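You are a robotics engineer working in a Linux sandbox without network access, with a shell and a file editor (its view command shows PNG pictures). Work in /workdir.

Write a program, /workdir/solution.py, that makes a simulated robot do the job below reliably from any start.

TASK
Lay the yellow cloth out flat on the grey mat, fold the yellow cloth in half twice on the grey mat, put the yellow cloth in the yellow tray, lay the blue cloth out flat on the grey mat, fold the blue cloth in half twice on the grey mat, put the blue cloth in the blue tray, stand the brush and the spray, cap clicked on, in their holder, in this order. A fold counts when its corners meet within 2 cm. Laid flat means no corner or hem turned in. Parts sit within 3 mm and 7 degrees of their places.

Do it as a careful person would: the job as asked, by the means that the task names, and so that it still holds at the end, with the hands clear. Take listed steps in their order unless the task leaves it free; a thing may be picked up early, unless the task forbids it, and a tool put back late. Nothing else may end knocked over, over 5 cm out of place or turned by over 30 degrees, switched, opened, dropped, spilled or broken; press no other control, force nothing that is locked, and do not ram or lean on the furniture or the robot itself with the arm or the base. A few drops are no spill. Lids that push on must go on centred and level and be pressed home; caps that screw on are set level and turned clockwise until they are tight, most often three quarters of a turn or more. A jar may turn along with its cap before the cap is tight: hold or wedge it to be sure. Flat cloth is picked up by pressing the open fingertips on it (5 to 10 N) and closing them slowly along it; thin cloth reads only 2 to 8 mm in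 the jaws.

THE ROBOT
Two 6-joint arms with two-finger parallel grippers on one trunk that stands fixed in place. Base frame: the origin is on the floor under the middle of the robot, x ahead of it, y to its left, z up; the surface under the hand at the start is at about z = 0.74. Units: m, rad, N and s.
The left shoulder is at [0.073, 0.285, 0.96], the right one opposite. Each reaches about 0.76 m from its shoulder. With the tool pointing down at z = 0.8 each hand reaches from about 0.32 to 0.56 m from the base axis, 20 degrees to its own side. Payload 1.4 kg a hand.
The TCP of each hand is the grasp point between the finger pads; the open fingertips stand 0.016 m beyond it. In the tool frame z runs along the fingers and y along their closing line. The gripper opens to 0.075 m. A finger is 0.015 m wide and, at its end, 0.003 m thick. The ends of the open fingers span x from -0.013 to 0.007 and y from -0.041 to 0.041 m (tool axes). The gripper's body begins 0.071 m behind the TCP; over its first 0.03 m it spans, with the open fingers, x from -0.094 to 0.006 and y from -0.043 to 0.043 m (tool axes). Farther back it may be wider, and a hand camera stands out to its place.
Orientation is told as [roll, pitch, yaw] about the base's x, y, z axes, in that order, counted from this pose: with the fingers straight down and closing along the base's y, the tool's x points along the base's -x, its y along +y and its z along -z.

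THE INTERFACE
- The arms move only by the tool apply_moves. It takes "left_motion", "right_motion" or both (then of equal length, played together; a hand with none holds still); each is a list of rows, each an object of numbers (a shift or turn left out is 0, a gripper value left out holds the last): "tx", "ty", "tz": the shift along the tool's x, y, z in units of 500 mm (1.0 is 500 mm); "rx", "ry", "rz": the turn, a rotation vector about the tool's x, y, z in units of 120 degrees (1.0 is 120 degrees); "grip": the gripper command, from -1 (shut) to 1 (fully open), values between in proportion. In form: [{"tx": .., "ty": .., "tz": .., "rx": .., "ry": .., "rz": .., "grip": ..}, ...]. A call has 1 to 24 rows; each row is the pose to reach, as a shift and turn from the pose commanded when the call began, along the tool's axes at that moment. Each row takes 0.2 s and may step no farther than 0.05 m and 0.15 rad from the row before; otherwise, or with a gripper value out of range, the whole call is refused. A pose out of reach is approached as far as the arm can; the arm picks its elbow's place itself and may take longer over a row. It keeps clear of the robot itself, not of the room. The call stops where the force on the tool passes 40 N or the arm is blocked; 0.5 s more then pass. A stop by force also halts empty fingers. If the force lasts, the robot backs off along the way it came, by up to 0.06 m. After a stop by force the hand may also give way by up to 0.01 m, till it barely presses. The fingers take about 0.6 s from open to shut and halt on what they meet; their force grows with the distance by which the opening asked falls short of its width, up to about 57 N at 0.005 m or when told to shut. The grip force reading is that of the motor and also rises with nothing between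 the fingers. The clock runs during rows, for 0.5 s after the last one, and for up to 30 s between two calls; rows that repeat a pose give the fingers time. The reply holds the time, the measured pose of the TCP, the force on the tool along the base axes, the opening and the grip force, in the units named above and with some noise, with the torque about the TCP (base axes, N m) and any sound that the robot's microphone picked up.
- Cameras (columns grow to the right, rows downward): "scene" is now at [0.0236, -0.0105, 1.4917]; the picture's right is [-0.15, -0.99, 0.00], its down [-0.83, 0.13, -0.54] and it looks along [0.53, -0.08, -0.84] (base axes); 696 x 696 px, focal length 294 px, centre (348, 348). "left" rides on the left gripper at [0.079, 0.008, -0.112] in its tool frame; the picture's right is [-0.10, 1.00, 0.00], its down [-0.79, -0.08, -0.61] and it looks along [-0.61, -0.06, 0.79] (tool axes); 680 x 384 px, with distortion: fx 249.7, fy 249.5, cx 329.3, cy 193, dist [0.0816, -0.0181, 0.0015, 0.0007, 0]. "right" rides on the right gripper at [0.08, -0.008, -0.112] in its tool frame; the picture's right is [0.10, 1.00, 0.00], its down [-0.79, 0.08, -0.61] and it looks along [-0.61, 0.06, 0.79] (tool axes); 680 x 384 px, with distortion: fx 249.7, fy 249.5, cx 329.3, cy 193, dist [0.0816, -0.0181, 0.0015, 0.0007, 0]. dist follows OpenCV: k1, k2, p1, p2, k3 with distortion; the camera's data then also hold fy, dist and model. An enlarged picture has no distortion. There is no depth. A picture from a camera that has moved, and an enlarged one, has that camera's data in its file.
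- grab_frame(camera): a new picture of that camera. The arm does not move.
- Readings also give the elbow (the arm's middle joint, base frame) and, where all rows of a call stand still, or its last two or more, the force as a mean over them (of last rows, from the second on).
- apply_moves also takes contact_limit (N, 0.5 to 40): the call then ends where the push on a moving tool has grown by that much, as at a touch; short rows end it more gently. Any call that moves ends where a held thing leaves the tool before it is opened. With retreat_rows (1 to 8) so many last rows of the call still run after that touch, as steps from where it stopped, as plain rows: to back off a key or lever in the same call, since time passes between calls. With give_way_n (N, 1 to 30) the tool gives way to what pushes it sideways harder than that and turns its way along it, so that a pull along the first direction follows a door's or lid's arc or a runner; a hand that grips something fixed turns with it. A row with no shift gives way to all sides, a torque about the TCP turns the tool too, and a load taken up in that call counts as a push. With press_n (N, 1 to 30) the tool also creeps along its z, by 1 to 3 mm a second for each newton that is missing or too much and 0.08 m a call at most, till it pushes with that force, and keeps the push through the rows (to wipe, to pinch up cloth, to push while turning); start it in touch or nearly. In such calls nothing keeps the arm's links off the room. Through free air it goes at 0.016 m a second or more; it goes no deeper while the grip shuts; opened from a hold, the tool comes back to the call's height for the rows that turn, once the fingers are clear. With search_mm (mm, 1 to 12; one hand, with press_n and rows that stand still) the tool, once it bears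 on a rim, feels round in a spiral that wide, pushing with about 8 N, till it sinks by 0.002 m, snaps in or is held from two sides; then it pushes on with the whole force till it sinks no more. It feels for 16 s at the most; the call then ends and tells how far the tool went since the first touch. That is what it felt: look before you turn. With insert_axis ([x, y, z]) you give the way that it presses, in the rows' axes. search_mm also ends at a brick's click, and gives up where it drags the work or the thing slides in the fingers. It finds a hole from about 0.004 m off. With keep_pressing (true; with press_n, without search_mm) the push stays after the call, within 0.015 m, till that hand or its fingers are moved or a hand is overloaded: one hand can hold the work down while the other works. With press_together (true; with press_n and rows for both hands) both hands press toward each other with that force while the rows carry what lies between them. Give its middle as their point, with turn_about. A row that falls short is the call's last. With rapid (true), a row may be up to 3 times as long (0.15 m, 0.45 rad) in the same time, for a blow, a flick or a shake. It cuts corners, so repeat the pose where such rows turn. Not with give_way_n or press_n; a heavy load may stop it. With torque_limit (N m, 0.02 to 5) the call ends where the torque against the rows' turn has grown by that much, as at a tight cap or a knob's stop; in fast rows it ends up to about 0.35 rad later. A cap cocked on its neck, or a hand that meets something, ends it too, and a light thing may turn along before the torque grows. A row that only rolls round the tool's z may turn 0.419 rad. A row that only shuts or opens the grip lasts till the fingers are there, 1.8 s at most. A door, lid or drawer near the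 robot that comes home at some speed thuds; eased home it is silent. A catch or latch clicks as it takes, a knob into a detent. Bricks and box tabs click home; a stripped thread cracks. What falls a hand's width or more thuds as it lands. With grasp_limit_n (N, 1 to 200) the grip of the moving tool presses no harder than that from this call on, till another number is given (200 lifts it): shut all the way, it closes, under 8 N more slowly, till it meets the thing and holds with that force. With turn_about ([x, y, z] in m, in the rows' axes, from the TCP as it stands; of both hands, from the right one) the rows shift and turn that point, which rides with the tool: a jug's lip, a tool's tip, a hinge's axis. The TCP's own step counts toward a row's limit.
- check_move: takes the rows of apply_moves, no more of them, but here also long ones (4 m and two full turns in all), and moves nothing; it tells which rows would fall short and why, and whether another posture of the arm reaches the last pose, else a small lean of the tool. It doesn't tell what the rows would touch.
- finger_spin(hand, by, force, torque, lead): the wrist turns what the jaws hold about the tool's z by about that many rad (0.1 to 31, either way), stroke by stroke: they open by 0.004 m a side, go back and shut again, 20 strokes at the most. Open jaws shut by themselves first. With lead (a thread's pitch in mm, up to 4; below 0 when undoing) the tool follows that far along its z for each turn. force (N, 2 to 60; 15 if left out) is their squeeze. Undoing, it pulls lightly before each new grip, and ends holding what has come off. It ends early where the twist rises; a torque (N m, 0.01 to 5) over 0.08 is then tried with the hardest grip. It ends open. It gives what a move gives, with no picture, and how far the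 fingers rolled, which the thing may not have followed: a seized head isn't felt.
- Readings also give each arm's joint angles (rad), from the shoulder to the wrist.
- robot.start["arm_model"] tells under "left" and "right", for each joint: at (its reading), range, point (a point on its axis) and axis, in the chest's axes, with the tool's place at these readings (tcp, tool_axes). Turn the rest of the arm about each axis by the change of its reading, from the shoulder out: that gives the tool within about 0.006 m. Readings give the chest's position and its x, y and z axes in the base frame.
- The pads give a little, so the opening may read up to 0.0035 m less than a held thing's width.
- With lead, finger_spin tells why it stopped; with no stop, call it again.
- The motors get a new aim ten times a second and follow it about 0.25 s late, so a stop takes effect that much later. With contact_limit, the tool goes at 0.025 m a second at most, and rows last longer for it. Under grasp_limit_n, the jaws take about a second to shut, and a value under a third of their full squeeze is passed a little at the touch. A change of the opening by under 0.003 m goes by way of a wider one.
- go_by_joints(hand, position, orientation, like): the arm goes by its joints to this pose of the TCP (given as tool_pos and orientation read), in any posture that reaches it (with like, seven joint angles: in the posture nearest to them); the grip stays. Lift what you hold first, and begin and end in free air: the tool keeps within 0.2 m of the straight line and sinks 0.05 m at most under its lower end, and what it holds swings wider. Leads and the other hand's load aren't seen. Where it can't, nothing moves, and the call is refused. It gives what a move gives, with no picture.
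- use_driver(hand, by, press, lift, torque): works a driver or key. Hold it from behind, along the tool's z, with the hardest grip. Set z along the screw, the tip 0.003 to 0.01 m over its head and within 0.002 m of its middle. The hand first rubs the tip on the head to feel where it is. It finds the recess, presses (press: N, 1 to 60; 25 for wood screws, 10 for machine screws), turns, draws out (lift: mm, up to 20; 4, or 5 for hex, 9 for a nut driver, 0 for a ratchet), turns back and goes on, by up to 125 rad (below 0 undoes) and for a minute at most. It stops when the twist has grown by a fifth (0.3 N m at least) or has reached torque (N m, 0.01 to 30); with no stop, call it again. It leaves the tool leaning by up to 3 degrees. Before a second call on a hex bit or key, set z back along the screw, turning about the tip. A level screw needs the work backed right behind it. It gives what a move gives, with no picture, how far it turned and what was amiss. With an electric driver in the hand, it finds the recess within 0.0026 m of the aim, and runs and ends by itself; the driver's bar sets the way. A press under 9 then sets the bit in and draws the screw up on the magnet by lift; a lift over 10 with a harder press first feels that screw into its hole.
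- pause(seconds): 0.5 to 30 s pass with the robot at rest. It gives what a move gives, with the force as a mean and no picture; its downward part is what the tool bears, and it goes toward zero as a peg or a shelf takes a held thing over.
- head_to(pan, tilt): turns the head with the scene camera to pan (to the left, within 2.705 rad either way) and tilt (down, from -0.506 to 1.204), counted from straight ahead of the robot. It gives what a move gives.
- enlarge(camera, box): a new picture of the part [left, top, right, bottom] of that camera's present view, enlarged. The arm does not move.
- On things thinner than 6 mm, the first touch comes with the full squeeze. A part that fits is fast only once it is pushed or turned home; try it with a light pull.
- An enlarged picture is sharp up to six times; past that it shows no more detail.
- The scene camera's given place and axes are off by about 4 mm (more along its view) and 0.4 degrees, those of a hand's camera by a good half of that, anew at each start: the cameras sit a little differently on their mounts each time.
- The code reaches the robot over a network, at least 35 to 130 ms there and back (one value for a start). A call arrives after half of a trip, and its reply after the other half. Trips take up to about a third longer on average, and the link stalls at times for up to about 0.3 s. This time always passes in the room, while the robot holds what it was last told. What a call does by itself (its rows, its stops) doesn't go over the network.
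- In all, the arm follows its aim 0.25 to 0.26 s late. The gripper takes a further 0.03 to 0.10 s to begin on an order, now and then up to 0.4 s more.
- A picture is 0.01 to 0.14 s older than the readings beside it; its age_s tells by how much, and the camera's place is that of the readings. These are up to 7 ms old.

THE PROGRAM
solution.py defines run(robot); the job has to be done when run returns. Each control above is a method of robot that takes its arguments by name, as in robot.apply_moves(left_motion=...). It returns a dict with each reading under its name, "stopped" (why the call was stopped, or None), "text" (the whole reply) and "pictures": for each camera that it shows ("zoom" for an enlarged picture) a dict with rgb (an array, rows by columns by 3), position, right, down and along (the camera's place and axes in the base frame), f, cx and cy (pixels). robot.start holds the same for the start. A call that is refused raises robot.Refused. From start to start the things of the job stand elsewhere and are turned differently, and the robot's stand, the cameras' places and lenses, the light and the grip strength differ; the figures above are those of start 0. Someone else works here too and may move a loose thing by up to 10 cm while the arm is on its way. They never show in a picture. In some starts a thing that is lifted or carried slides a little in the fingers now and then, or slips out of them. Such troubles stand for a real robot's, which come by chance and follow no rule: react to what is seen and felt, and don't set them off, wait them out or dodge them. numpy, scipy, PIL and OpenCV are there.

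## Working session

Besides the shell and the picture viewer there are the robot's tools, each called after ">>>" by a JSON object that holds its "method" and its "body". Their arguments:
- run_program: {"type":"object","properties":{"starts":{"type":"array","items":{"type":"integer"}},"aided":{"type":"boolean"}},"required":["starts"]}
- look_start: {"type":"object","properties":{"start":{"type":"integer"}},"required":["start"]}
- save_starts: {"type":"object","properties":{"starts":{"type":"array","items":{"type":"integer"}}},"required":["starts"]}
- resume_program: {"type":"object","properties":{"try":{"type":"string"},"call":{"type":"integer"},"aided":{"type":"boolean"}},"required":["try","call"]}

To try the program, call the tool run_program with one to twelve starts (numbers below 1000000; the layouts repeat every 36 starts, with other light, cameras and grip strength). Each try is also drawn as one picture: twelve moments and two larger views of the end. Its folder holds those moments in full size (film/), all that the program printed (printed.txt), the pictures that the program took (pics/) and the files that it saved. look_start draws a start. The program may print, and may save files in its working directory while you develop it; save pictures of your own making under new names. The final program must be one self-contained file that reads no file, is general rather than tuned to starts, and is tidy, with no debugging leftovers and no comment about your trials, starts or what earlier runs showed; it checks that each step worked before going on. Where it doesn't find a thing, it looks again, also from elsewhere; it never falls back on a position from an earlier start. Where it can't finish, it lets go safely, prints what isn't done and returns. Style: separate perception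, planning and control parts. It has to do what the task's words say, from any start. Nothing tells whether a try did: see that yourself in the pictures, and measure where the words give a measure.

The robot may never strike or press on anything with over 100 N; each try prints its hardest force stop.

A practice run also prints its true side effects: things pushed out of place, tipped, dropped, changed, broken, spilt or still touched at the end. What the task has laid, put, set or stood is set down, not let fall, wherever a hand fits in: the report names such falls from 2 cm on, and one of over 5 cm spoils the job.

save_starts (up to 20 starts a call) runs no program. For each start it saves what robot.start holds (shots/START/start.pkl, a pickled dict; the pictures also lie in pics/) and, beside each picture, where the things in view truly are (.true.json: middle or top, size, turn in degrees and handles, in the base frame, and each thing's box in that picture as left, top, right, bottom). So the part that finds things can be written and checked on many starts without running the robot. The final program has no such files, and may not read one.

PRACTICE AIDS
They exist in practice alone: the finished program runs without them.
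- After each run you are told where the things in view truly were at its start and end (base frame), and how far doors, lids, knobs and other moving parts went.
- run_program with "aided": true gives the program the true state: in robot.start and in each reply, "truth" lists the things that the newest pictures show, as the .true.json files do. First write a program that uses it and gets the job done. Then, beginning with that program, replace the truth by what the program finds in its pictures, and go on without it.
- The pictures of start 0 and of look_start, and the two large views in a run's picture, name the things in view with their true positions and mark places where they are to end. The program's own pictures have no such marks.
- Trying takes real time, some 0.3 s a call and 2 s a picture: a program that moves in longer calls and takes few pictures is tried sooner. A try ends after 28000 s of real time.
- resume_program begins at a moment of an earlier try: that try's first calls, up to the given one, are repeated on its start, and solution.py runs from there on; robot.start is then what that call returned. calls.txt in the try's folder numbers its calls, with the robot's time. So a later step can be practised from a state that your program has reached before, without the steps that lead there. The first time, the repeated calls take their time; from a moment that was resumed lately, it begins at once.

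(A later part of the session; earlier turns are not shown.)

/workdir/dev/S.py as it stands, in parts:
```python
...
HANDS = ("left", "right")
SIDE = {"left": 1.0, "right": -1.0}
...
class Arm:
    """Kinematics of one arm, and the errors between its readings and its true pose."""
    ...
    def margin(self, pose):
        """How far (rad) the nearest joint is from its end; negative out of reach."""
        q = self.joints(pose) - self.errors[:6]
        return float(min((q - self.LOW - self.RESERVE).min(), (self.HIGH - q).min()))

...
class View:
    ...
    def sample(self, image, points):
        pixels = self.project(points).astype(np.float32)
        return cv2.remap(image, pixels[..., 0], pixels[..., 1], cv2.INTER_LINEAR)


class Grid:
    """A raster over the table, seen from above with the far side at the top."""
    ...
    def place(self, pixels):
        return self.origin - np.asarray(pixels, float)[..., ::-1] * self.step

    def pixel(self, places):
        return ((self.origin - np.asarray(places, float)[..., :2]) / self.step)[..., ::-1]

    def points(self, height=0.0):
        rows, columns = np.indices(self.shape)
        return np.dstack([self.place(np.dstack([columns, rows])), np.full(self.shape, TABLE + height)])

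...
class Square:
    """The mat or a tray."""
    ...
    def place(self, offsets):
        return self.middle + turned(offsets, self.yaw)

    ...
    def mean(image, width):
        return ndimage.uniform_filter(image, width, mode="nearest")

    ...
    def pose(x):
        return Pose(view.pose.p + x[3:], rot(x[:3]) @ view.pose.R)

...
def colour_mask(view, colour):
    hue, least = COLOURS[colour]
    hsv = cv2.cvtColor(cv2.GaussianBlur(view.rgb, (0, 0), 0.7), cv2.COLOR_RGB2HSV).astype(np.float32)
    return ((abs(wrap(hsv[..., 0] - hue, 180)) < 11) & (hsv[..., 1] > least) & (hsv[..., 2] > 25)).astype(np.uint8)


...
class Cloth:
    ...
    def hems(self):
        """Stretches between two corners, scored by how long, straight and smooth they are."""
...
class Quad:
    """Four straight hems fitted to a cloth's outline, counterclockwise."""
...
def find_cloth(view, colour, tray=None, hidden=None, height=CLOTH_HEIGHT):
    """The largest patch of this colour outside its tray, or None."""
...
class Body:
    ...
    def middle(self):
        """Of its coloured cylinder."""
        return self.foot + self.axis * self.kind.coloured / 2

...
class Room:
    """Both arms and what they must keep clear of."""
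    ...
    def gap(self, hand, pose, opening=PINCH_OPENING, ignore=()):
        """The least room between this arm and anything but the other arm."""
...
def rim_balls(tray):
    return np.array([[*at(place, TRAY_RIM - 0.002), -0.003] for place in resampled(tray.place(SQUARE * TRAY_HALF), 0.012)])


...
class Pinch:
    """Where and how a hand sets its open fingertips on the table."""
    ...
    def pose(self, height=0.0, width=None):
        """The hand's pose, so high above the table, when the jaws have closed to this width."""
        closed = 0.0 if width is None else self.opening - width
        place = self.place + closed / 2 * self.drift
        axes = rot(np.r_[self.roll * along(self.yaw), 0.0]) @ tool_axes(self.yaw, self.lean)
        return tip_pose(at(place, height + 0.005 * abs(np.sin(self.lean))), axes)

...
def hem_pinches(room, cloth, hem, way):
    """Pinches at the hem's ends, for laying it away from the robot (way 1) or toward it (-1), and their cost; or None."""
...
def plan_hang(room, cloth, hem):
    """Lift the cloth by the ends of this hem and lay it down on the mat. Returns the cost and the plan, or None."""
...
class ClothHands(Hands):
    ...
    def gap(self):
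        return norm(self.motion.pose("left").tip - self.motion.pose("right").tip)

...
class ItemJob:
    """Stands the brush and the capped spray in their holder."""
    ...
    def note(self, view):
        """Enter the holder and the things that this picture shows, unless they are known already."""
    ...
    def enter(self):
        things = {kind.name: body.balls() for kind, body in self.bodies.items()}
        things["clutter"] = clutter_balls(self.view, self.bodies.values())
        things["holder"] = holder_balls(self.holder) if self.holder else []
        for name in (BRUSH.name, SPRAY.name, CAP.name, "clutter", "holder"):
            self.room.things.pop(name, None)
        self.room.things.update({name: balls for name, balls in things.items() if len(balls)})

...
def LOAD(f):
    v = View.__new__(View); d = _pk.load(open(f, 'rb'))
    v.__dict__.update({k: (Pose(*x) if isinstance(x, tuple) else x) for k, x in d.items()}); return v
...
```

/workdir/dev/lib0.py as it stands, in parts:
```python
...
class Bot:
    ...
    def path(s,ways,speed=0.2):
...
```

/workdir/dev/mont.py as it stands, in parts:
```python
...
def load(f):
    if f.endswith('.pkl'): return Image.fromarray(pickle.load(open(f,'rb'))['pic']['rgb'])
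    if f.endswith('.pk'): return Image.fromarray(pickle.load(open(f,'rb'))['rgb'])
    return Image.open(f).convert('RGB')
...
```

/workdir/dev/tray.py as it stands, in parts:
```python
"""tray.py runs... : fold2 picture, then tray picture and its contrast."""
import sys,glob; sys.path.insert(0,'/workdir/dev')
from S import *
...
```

View /tmp/a.png

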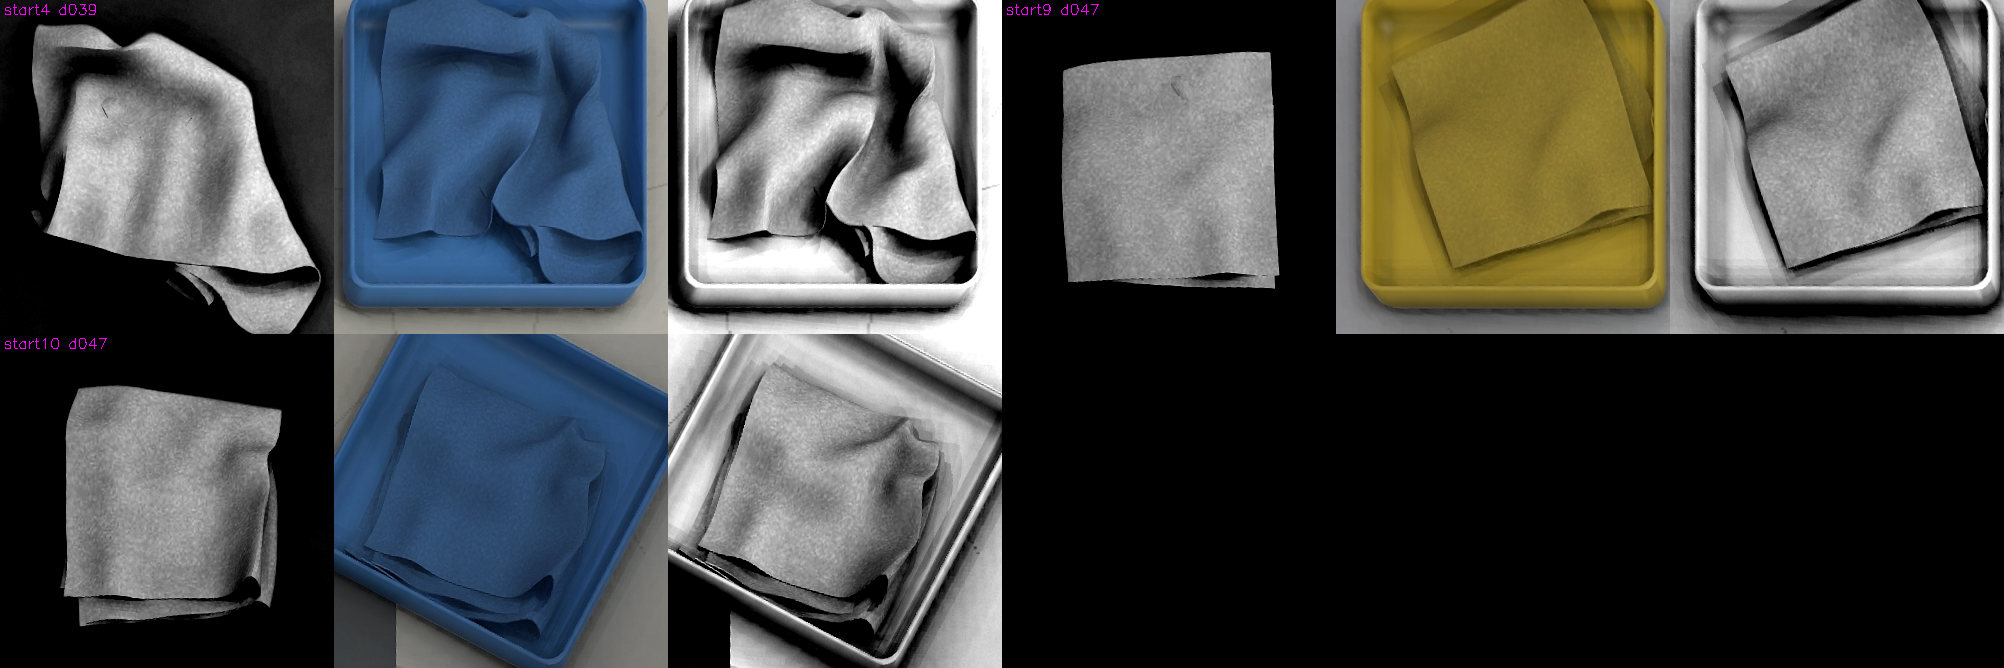

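```bash
cd /workdir && cat > dev/t_hems.py <<'E'
"""t_hems.py pattern files... : candidate hems drawn, green = plannable."""
import sys,glob,re,pickle; sys.path.insert(0,'/workdir/dev')
from S import *
ims=[]
for f in sys.argv[1:]:
    d=pickle.load(open(f.rsplit('/',1)[0]+'/cal.pk','rb')); arms={h:Arm(h) for h in HANDS}
    for h in HANDS: arms[h].errors=d[h]
    room=Room(arms,Square(*d['mat'])); v=LOAD(f); col='yellow' if colour_mask(v,'yellow').sum()>colour_mask(v,'blue').sum() else 'blue'
    c=find_cloth(v,col); g=Grid(c.middle,0.17,0.0015); im=np.clip(v.sample(v.rgb,g.points(0.002)).astype(np.float32)**0.8*3.3,0,255).astype(np.uint8)
    P=lambda p: tuple(int(x) for x in g.pixel(p))
    for k,h in enumerate(sorted(c.hems(),key=lambda h:-h.score)[:3]):
        if h.score<-2: break
        ok=plan_hang(room,c,h); col_=(0,255,0) if ok else (255,0,0)
        cv2.line(im,P(h.ends[0]),P(h.ends[1]),col_,1); cv2.putText(im,f'{h.score:.1f}',P(h.ends.mean(0)+[0,0.02]),0,0.5,col_,2)
    cv2.putText(im,f.split('/')[-2][9:]+' '+f.split('/')[-1][1:-3]+f' x{c.middle[0]:.2f}',(2,12),0,0.45,(255,0,255),1); ims.append(im)
ims+=[ims[0]*0]*(-len(ims)%8)
cv2.imwrite('/tmp/a.png',np.vstack([np.hstack(ims[k:k+8]) for k in range(0,len(ims),8)])[...,::-1])
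E
time python3 dev/t_hems.py $(ls runs/033_start{0,1,2,4,5,6,12,24}/d*_span.pk) runs/033_start4/d01[68]_hang.pk runs/033_start12/d0{18,20}_hang.pk runs/033_start0/d02*_hang.pk
```

```text
Traceback (most recent call last):
  File "/workdir/dev/t_hems.py", line 8, in <module>
    room=Room(arms,Square(*d['mat'])); v=LOAD(f); col='yellow' if colour_mask(v,'yellow').sum()>colour_mask(v,'blue').sum() else 'blue'
                                         ~~~~^^^
  File "/workdir/dev/S.py", line 2608, in LOAD
    v = View.__new__(View); d = _pk.load(open(f, 'rb'))
                                         ~~~~^^^^^^^^^
FileNotFoundError: [Errno 2] No such file or directory: 'runs/033_start0/d02*_hang.pk'

real	0m27.175s
user	0m27.356s
sys	0m0.246s
```

View /tmp/a.png

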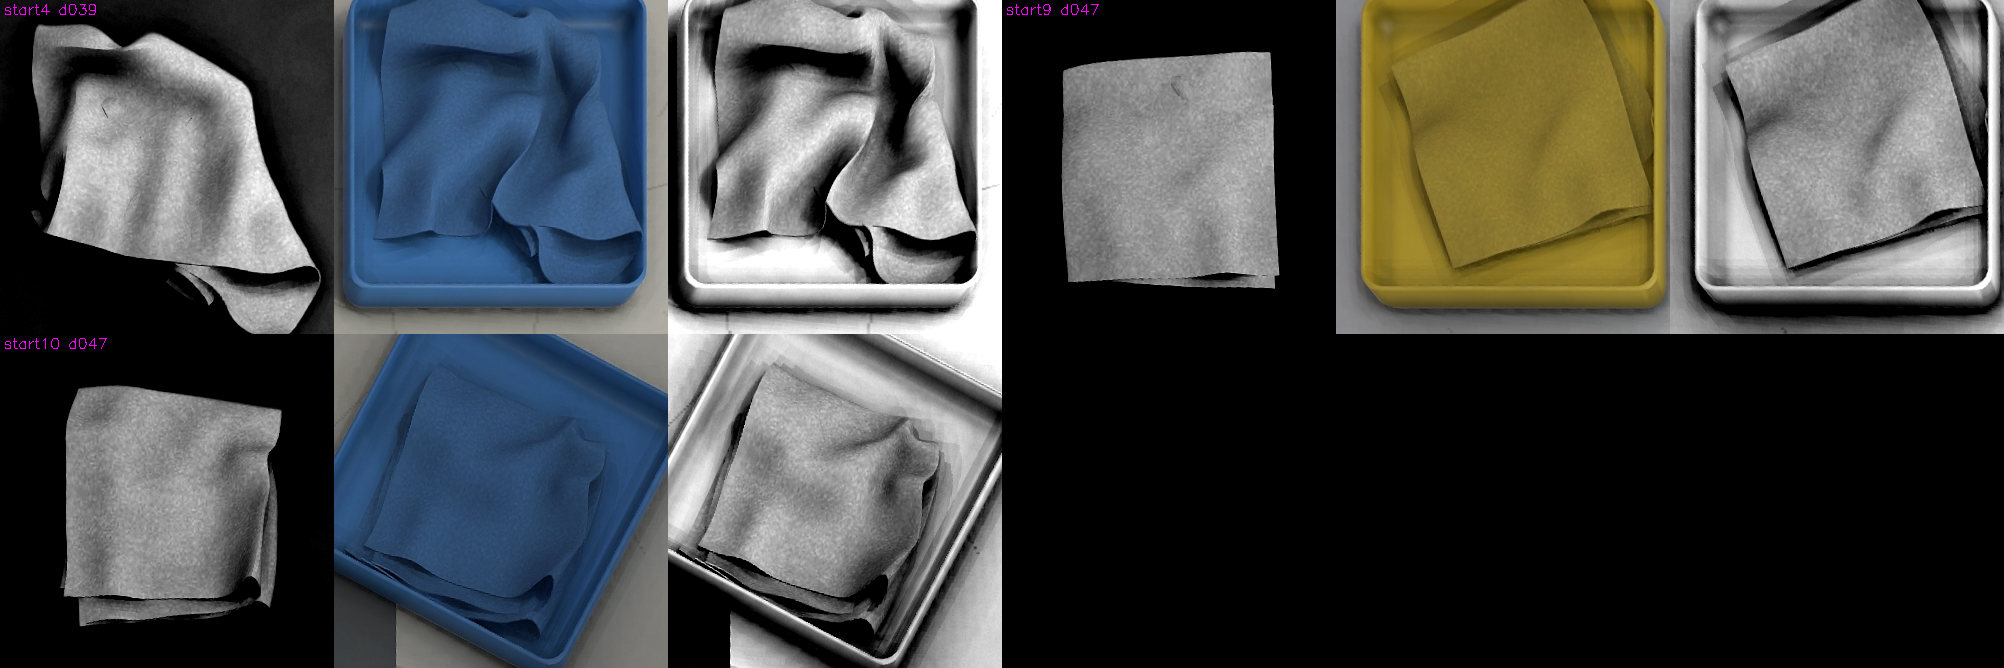

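```bash
cd /workdir && python3 dev/t_hems.py $(ls runs/033_start{0,1,2,4,5,6,12,24}/d*_span.pk runs/033_start4/d01[68]_hang.pk runs/033_start12/d0{18,20}_hang.pk runs/033_start2/d02[02]_hang.pk)
```

```text
(no output)
```

View /tmp/a.png

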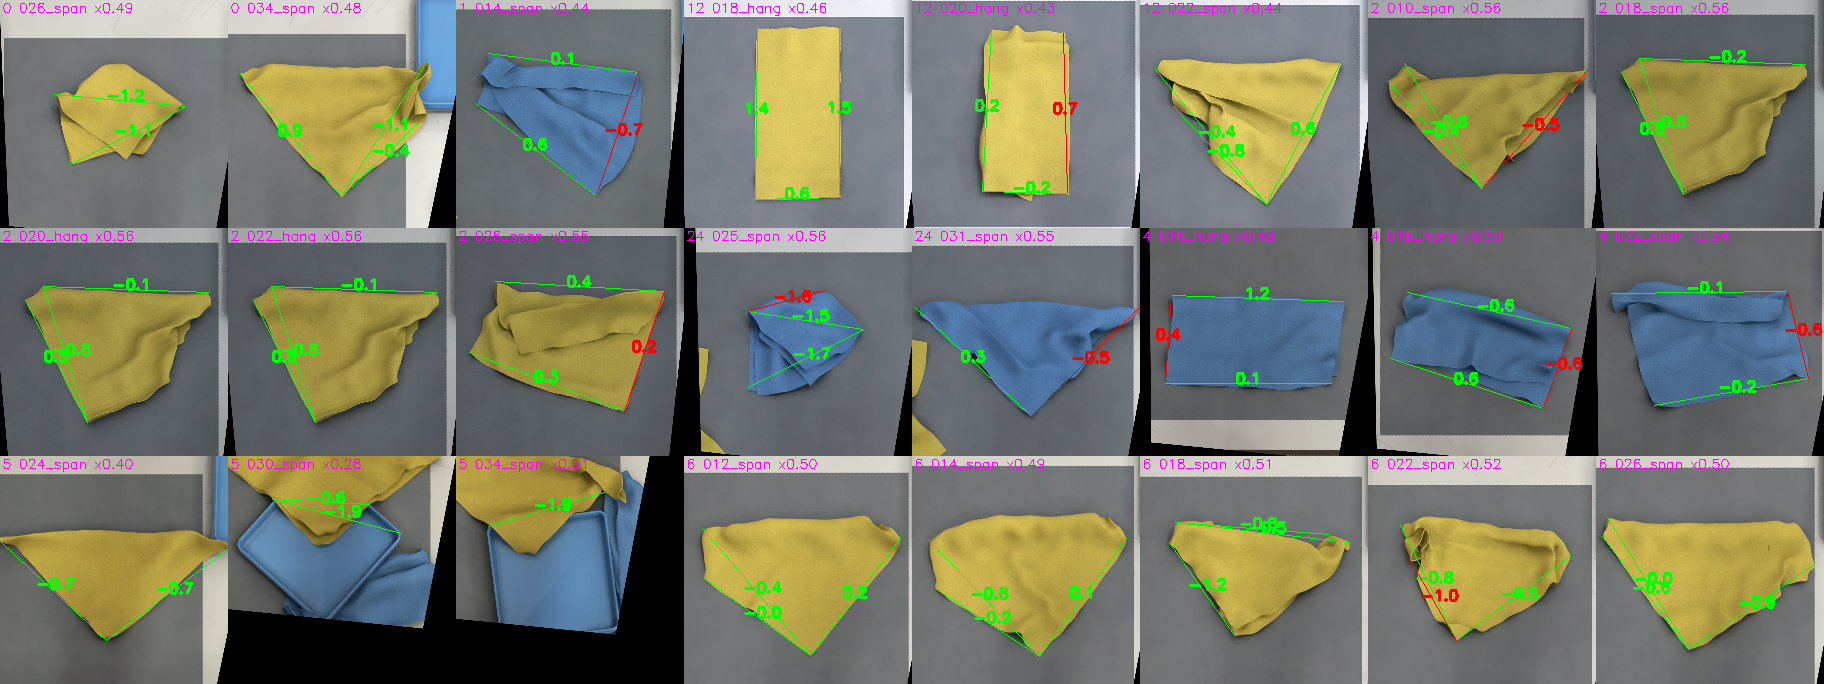

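```bash
cd /workdir && head -32 runs/033_start6/log.txt | cut -c1-190; echo; grep -A14 "SEEN yellow span d019" runs/033_start2/log.txt | cut -c1-200; sed -n 1,60p src/85_itemjob.py
```

```text
left 7 sightings, last err [-0.09 -0.3  -0.09] [-1.3 -1.  -1.5] True
right 7 sightings, last err [ 0.1  -0.3   0.04] [-0.9  0.7 -0.7] True
/workdir/runs/033_start6 Square(middle=array([0.481 , 0.0097]), yaw=0.0) [#36 t=47.8 real=80]
('yellow', 28)
look {'brush': [0.4045, -0.4423, 0.0], 'spray': [0.326, -0.4012, 0.0], 'cap': [0.4087, -0.5184, 0.0]} [#39 t=47.8 real=88]
SEEN yellow heap d003 A=288 len [157, 240, 140, 177] cgap [22, 28, 17, 14] hgap 26 tips [0.0, 0.0, 0.0, 0.0] over 131 [#41 t=47.8 real=93]
STATE 0
 drag 0.055 right [0.466 0.158] [ 0.601 -0.11   0.752] 4
 landed 7.0 r [0.464 0.158] z=2.6 tilt=0.0 w=39.8 g=0 F=[5. 3. 7.] t=58.9 #47 miss [[-1.2, -0.4]]
 closed r [0.464 0.16 ] z=2.7 tilt=0.1 w=1.7 g=38 F=[-0. -1.  7.] t=61.5 #48
 carried r [ 0.6   -0.109] z=12.5 tilt=-10.9 w=1.7 g=38 F=[-1. -0.  2.] t=65.3 #49
SEEN yellow drag d005 A=628 len [254, 252, 246, 252] cgap [1, 9, 1, 3] hgap 3 tips [0.9, 0.3, 0.9, 1.0] over 1 [#54 t=70.8 real=137]
STATE 1
 hem [[0.404, 0.151], [0.372, -0.098]] 1.5 inf None
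 hem [[0.652, 0.121], [0.404, 0.151]] 1.43 5.3 (np.float64(-1.0), 1.0)
 hem [[0.372, -0.098], [0.615, -0.122]] 0.67 inf None
 hem [[0.615, -0.122], [0.652, 0.121]] 0.51 inf None
 landed 7.0 l [0.632 0.091] z=1.1 tilt=-0.0 w=50.3 g=0 F=[-2.  2.  8.] | r [0.415 0.116] z=2.1 tilt=0.0 w=49.7 g=0 F=[-5. -5. 11.] t=82.3 #60 miss [[-2.1, -0.3], [0.4, 0.0]]
 closed l [0.632 0.09 ] z=1.4 tilt=-0.2 w=1.8 g=57 F=[ 1. -1.  6.] | r [0.417 0.119] z=2.0 tilt=0.0 w=2.2 g=10 F=[-1. -3.  9.] t=85.3 #61
 carried l [0.773 0.116] z=225.4 tilt=-53.1 w=1.6 g=57 F=[-5.  1.  2.] | r [ 0.773 -0.112] z=227.9 tilt=-53.0 w=2.2 g=11 F=[-14.  -3.  -0.] t=90.3 #62
 gap 0.226 0.232
 carried l [0.572 0.111] z=62.4 tilt=-11.7 w=1.7 g=57 F=[-6.  2. -1.] | r [ 0.568 -0.112] z=57.1 tilt=-10.8 w=2.2 g=10 F=[4. 1. 0.] t=93.5 #63
 carried l [0.502 0.113] z=21.0 tilt=0.5 w=1.7 g=57 F=[-1. -1. -0.] | r [ 0.501 -0.113] z=22.9 tilt=0.5 w=2.2 g=10 F=[-4. -1. -0.] t=95.1 #64
 pressed l [0.521 0.112] z=6.2 tilt=-1.2 w=1.7 g=57 F=[-5.  1.  5.] | r [ 0.523 -0.111] z=4.5 tilt=-1.5 w=2.2 g=10 F=[6. 2. 4.] t=99.1 #68
 spread l [0.487 0.119] z=0.9 tilt=-2.2 w=50.4 g=0 F=[ 5. -1.  3.] | r [ 0.482 -0.117] z=3.0 tilt=-2.0 w=49.7 g=0 F=[4. 2. 2.] t=102.0 #69
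SEEN yellow hang d007 A=619 len [254, 255, 238, 253] cgap [0, 2, 6, 11] hgap 7 tips [1.0, 1.0, 0.2, 0.8] over 61 [#73 t=106.3 real=259]
STATE 0
 hem [[0.444, -0.123], [0.697, -0.139]] 1.31 inf None
 hem [[0.476, 0.123], [0.444, -0.123]] 0.54 inf None
 hem [[0.697, -0.139], [0.703, 0.11]] 0.53 inf None
 landed 4.0 l [0.475 0.066] z=0.8 tilt=0.0 w=0.0 g=43 F=[-0.  1.  3.] | r [ 0.642 -0.108] z=1.9 tilt=-0.1 w=0.0 g=45 F=[ 3. -0.  6.] t=121.6 #77 miss [[-1.4, -0.1], [1.1, 0.6]]
 slid l [0.462 0.067] z=0.2 tilt=0.1 w=0.0 g=44 F=[ 5. -2.  7.] | r [ 0.642 -0.108] z=1.7 tilt=-0.2 w=0.0 g=44 F=[ 0. -0.  7.] t=123.5 #78 [[-14.0, 1.0], [1.0, 0.0]] [[-14.0, 1.0], [0.0, 0.0

SEEN yellow span d019 A=339 len [250, 220, 250, 220] cgap [9, 81, 108, 6] hgap 79 tips [0.9, 0.0, 0.0, 0.7] over -12 [#162 t=265.6 real=899]
STATE 0
 hem [[0.618, 0.227], [0.435, 0.133]] 0.61 2.86 (np.float64(-1.0), 1.0)
 hem [[0.629, -0.05], [0.639, 0.2]] -0.16 5.77 (np.float64(1.0), 1.0)
SEEN yellow hang d021 A=339 len [250, 220, 250, 220] cgap [8, 81, 108, 6] hgap 79 tips [0.9, 0.0, 0.0, 0.6] over -12 [#167 t=275.9 real=915]
STATE 0
 hem [[0.617, 0.226], [0.435, 0.133]] 0.17 2.86 (np.float64(-1.0), 1.0)
SEEN yellow hang d023 A=339 len [250, 220, 250, 220] cgap [8, 81, 108, 6] hgap 79 tips [0.9, 0.0, 0.0, 0.6] over -11 [#172 t=285.9 real=930]
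STATE 0
 drag 0.27 left [0.611 0.198] [ 0.457 -0.013  0.752] 6
 landed 7.0 l [0.61  0.198] z=1.3 tilt=-0.1 w=40.1 g=0 F=[-10.   2.  10.] t=292.9 #177 miss [[-0.8, 0.0]]
 closed l [0.611 0.192] z=1.1 tilt=-1.2 w=2.0 g=25 F=[ 3. -1. 12.] t=295.4 #178
 carried l [ 0.458 -0.013] z=15.1 tilt=-0.5 w=2.1 g=25 F=[-5.  4.  2.] t=302.8 #180
SEEN yellow drag d025 A=220 len [108, 233, 139, 257] cgap [49, 9, 30, 8] hgap 20 tips [0.0, 0.0, 0.0, 0.2] over -18 [#185 t=308.2 real=994]
STATE 0
# ----------------------------------------------------------------------------
# The job: brush, cap and spray
# ----------------------------------------------------------------------------

class ItemJob:
    """Stands the brush and the capped spray in their holder."""

    ATTEMPTS = 5
    CAP_FORCE = 30.0

    def __init__(self, motion, cameras, room):
        self.cameras, self.room, self.hand = cameras, room, ItemHand(motion, cameras, room)
        self.holder, self.bodies, self.view = None, {}, None

    def note(self, view):
        """Enter the holder and the things that this picture shows, unless they are known already."""
        self.holder = self.holder or find_holder(view)
        for kind in (BRUSH, SPRAY, CAP):
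            if kind in self.bodies:
                continue
            hidden = np.zeros(view.rgb.shape[:2], np.uint8)
            for body in self.bodies.values():
                hidden |= hull_mask(view, body.box(0.0)) * (kind is CAP)
            if self.holder and kind in SOCKETS and stands_in(view, kind, socket_place(self.holder, kind)):
                body = Body(kind, at(socket_place(self.holder, kind), HOLDER_FLOOR), UP)
            else:
                body = find_body(view, kind, hidden, least=0.75 if kind is CAP else 0.55)
            if body:
                self.bodies[kind] = body

    def look(self):
        """Find what the scene camera shows, and keep the arms clear of it from now on."""
        self.view = self.cameras.scene(self.room.mat.place([[-0.22, -0.1], [0.22, -0.1], [-0.22, -0.64], [0.2, -0.64]]))
        self.bodies = {}
        self.note(self.view)
        self.enter()
        SAVE('items', self.view)
        DBG('look', {k.name: TRUTH(self.hand, b) for k, b in self.bodies.items()}, NOW(self.hand.motion))

    def enter(self):
        things = {kind.name: body.balls() for kind, body in self.bodies.items()}
        things["clutter"] = clutter_balls(self.view, self.bodies.values())
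        things["holder"] = holder_balls(self.holder) if self.holder else []
        for name in (BRUSH.name, SPRAY.name, CAP.name, "clutter", "holder"):
            self.room.things.pop(name, None)
        self.room.things.update({name: balls for name, balls in things.items() if len(balls)})

    def find(self, *kinds):
        """Look for these things and the holder: from the head, then with the arm aside, then from the hand."""
        self.look()
        for x, y, yaw in ((-0.12, -0.12, 0.5), (-0.1, -0.3, -0.6), (-0.12, -0.48, 0.2)):
            if self.holder and all(kind in self.bodies for kind in kinds):
                break
            point = np.maximum(at(self.room.mat.place([x, y]), 0.26), [0.3, -1.0, 0.0])
            hold = reachable_hold(self.room, ITEM_HAND, point, yaw)
            if hold and self.hand.approach({ITEM_HAND: hold.pose()}, {ITEM_HAND: FULL_OPENING}):
                self.note(self.cameras.scene(self.room.mat.place([0.0, -0.37]), 0.3))
                self.note(self.cameras.whole(ITEM_HAND))
                self.enter()
            self.hand.park([ITEM_HAND])
```

```bash
cd /workdir && cat dev/t_feas.py; cat > dev/rooms.py <<'E'
import sys,glob,pickle; sys.path.insert(0,'/workdir/dev')
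from S import *
class _M: pass
def room_of(run,things=True):
    d=pickle.load(open(f'/workdir/runs/{run}/cal.pk','rb')); arms={h:Arm(h) for h in HANDS}
    for h in HANDS: arms[h].errors=d[h]
    room=Room(arms,Square(*d['mat']))
    room.trays={c:Square(room.mat.place([0.14,s*0.272]),0.0) for c,s in (('yellow',1),('blue',-1))}
    if things:
        for c,t in room.trays.items(): room.things[c+' tray']=rim_balls(t)
        j=ItemJob.__new__(ItemJob); j.room=room; j.holder=None; j.bodies={}; j.view=LOAD(sorted(glob.glob(f'/workdir/runs/{run}/d*_items.pk'))[0]); j.note(j.view); j.enter()
    return room
def cloth_of(f):
    v=LOAD(f); col='yellow' if colour_mask(v,'yellow').sum()>colour_mask(v,'blue').sum() else 'blue'; c=find_cloth(v,col); return c,Quad(c)
E
cat > /tmp/g.py <<'E'
import sys; sys.path.insert(0,'/workdir/dev')
from rooms import *
room=room_of('033_start6'); c,q=cloth_of('/workdir/runs/033_start6/d004_drag.pk')
print({h:np.degrees(a.errors[:9]).round(1) for h,a in room.arms.items()})
print({k:(len(v),np.array(v).min(0).round(2),np.array(v).max(0).round(2)) for k,v in room.things.items()})
h=sorted(c.hems(),key=lambda h:-h.score)[0]; print(h.ends)
p=hem_pinches(room,c,h,-1.0); print(p)
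for hand in HANDS:
  for x in (0.36,0.39,0.42,0.45):
    s=SIDE[hand]; P=np.array([x,0.01+s*0.115]); 
    print(hand,x,[ (round(room.arms[hand].margin(Pinch(P,-s*np.pi/2,l).pose()),2), round(room.gap(hand,Pinch(P,-s*np.pi/2,l).pose()),3)) for l in (-0.2,0,0.1,0.3,0.5)])
E
python3 /tmp/g.py
```

```text
"""Feasibility of the cloth plans over all layouts, with synthetic cloths."""
import sys,json,time,os
sys.path.insert(0,'/workdir/dev'); from S import *
os.chdir('/tmp')
def synth(corners):
    mid=np.mean(corners,0)
    v=View(dict(rgb=np.zeros((400,400,3),np.uint8),position=[*mid,1.74],right=[0,-1,0],down=[-1,0,0],along=[0,0,-1],f=1000,cx=200,cy=200))
    cv2.fillPoly(v.rgb,[np.round(v.project([at(c,0.002) for c in corners])*8).astype(np.int32)],(230,190,30),shift=3)
    c=find_cloth(v,'yellow'); return c,Quad(c)
def rect(mid,yaw,a,b): return np.array([mid+turned(s*[a/2,b/2],yaw) for s in SQUARE])
def layout(no):
    T={t['name']:t for t in json.load(open(f'/workdir/shots/{no}/pics/000_scene.true.json'))['things']}
    mat=Square(np.array(T['grey mat']['top'][:2]),0.0); room=Room({h:Arm(h) for h in HANDS},mat)
    trays={s:Square(mat.place([0.14,0.272*s]),0.0) for s in (1,-1)}
    for s in trays: room.things[f't{s}']=rim_balls(trays[s])
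    for n,r,h in (('screen spray',0.016,0.092),('dust brush',0.013,0.094),('spray cap',0.012,0.029)):
        if n in T: room.things[n]=column_balls(T[n]['centre'][:2],r,h)
    return mat,room,trays,T
def grid_layout(x,y):
    mat=Square(np.array([x,y]),0.0); room=Room({h:Arm(h) for h in HANDS},mat)
    trays={s:Square(mat.place([0.14,0.272*s]),0.0) for s in (1,-1)}
    for s in trays: room.things[f't{s}']=rim_balls(trays[s])
    return mat,room,trays
def ramp_of(p): return round((norm(np.mean([p.way[-8][h].tip[:2]-p.way[-3][h].tip[:2] for h in HANDS],0))-0.1)/0.11,1)
if __name__=='__main__':
  for x,y in itertools.product([float(a) for a in sys.argv[1:]],(-0.04,0.01,0.06,0.11,0.16)):
    mat,room,trays=grid_layout(x,y); t=time.time(); out=[]
    cl,q=synth(rect(mat.middle,0.02,0.25,0.25))
    for side in (1,-1):
        p=plan_first_fold(room,q,side); out+=['| f1',p and (int(round(np.degrees(heading(p.onward)))),ramp_of(p))]
        if not p: continue
        ends=np.mean([p.way[-3][h].tip[:2] for h in HANDS],0); mid=ends-p.onward*(0.1-0.0625)
        p2=plan_second_fold(room,mid+0.0625*p.onward,mid-0.0625*p.onward,trays[side]); out+=['f2',p2 and (int(round(np.degrees(heading(p2.onward)))),ramp_of(p2))]
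        if not p2: continue
        ends=np.mean([p2.way[-3][h].tip[:2] for h in HANDS],0); mid=ends-p2.onward*(0.1-0.0625); spine=left_of(p2.onward)*np.sign(p.onward[1])
        corner=mid+0.0625*(spine+p2.onward); p3=plan_stow(room,corner,-unit(spine+p2.onward),trays[side])
        out+=[(mid-mat.middle).round(2),'st',p3 and (int(round(np.degrees(heading(p3.onward)))),round(float(list(p3.pinches.values())[0].lean),1))]
    print(mat.middle,*out,f'{time.time()-t:.0f}s',flush=True)
{'left': array([ 0.8,  0.5,  0.5,  1.6,  1.9, -1.9, -0.1, -0.9, -0.1]), 'right': array([-0.3,  0.5,  0.2,  0.9, -0.3,  6. , -0.1, -0.6, -0. ])}
{'yellow tray': (59, array([ 0.53,  0.19,  0.76, -0.  ]), array([ 0.71,  0.37,  0.76, -0.  ])), 'blue tray': (59, array([ 0.53, -0.35,  0.76, -0.  ]), array([ 0.71, -0.17,  0.76, -0.  ])), 'brush': (9, array([ 0.4 , -0.44,  0.75,  0.01]), array([ 0.4 , -0.44,  0.83,  0.01])), 'spray': (9, array([ 0.33, -0.4 ,  0.75,  0.02]), array([ 0.33, -0.4 ,  0.83,  0.02])), 'cap': (2, array([ 0.41, -0.52,  0.75,  0.02]), array([ 0.41, -0.52,  0.76,  0.02])), 'clutter': (371, array([ 0.13, -0.68,  0.75,  0.01]), array([ 0.73, -0.08,  0.75,  0.01])), 'holder': (26, array([ 0.46, -0.45,  0.76,  0.  ]), array([ 0.54, -0.41,  0.76,  0.  ]))}
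[[ 0.4041  0.1506]
 [ 0.3723 -0.0983]]
None
left 0.36 [(0.79, np.float64(0.073)), (0.97, np.float64(0.078)), (1.01, np.float64(0.079)), (0.88, np.float64(0.08)), (0.78, np.float64(0.059))]
left 0.39 [(0.73, np.float64(0.073)), (0.91, np.float64(0.092)), (0.98, np.float64(0.091)), (1.0, np.float64(0.082)), (0.92, np.float64(0.059))]
left 0.42 [(0.66, np.float64(0.073)), (0.84, np.float64(0.092)), (0.91, np.float64(0.091)), (0.96, np.float64(0.082)), (0.9, np.float64(0.059))]
left 0.45 [(0.49, np.float64(0.073)), (0.68, 0.085), (0.76, 0.083), (0.89, 0.078), (0.87, np.float64(0.059))]
right 0.36 [(0.74, -0.005), (0.93, -0.003), (1.02, -0.001), (0.92, 0.001), (0.8, 0.002)]
right 0.39 [(0.67, -0.008), (0.86, -0.008), (0.95, -0.008), (0.91, -0.009), (0.85, -0.01)]
right 0.42 [(0.59, -0.007), (0.79, -0.006), (0.87, -0.006), (0.87, -0.005), (0.82, -0.005)]
right 0.45 [(0.4, -0.008), (0.62, -0.009), (0.71, -0.009), (0.84, -0.011), (0.79, -0.011)]
```

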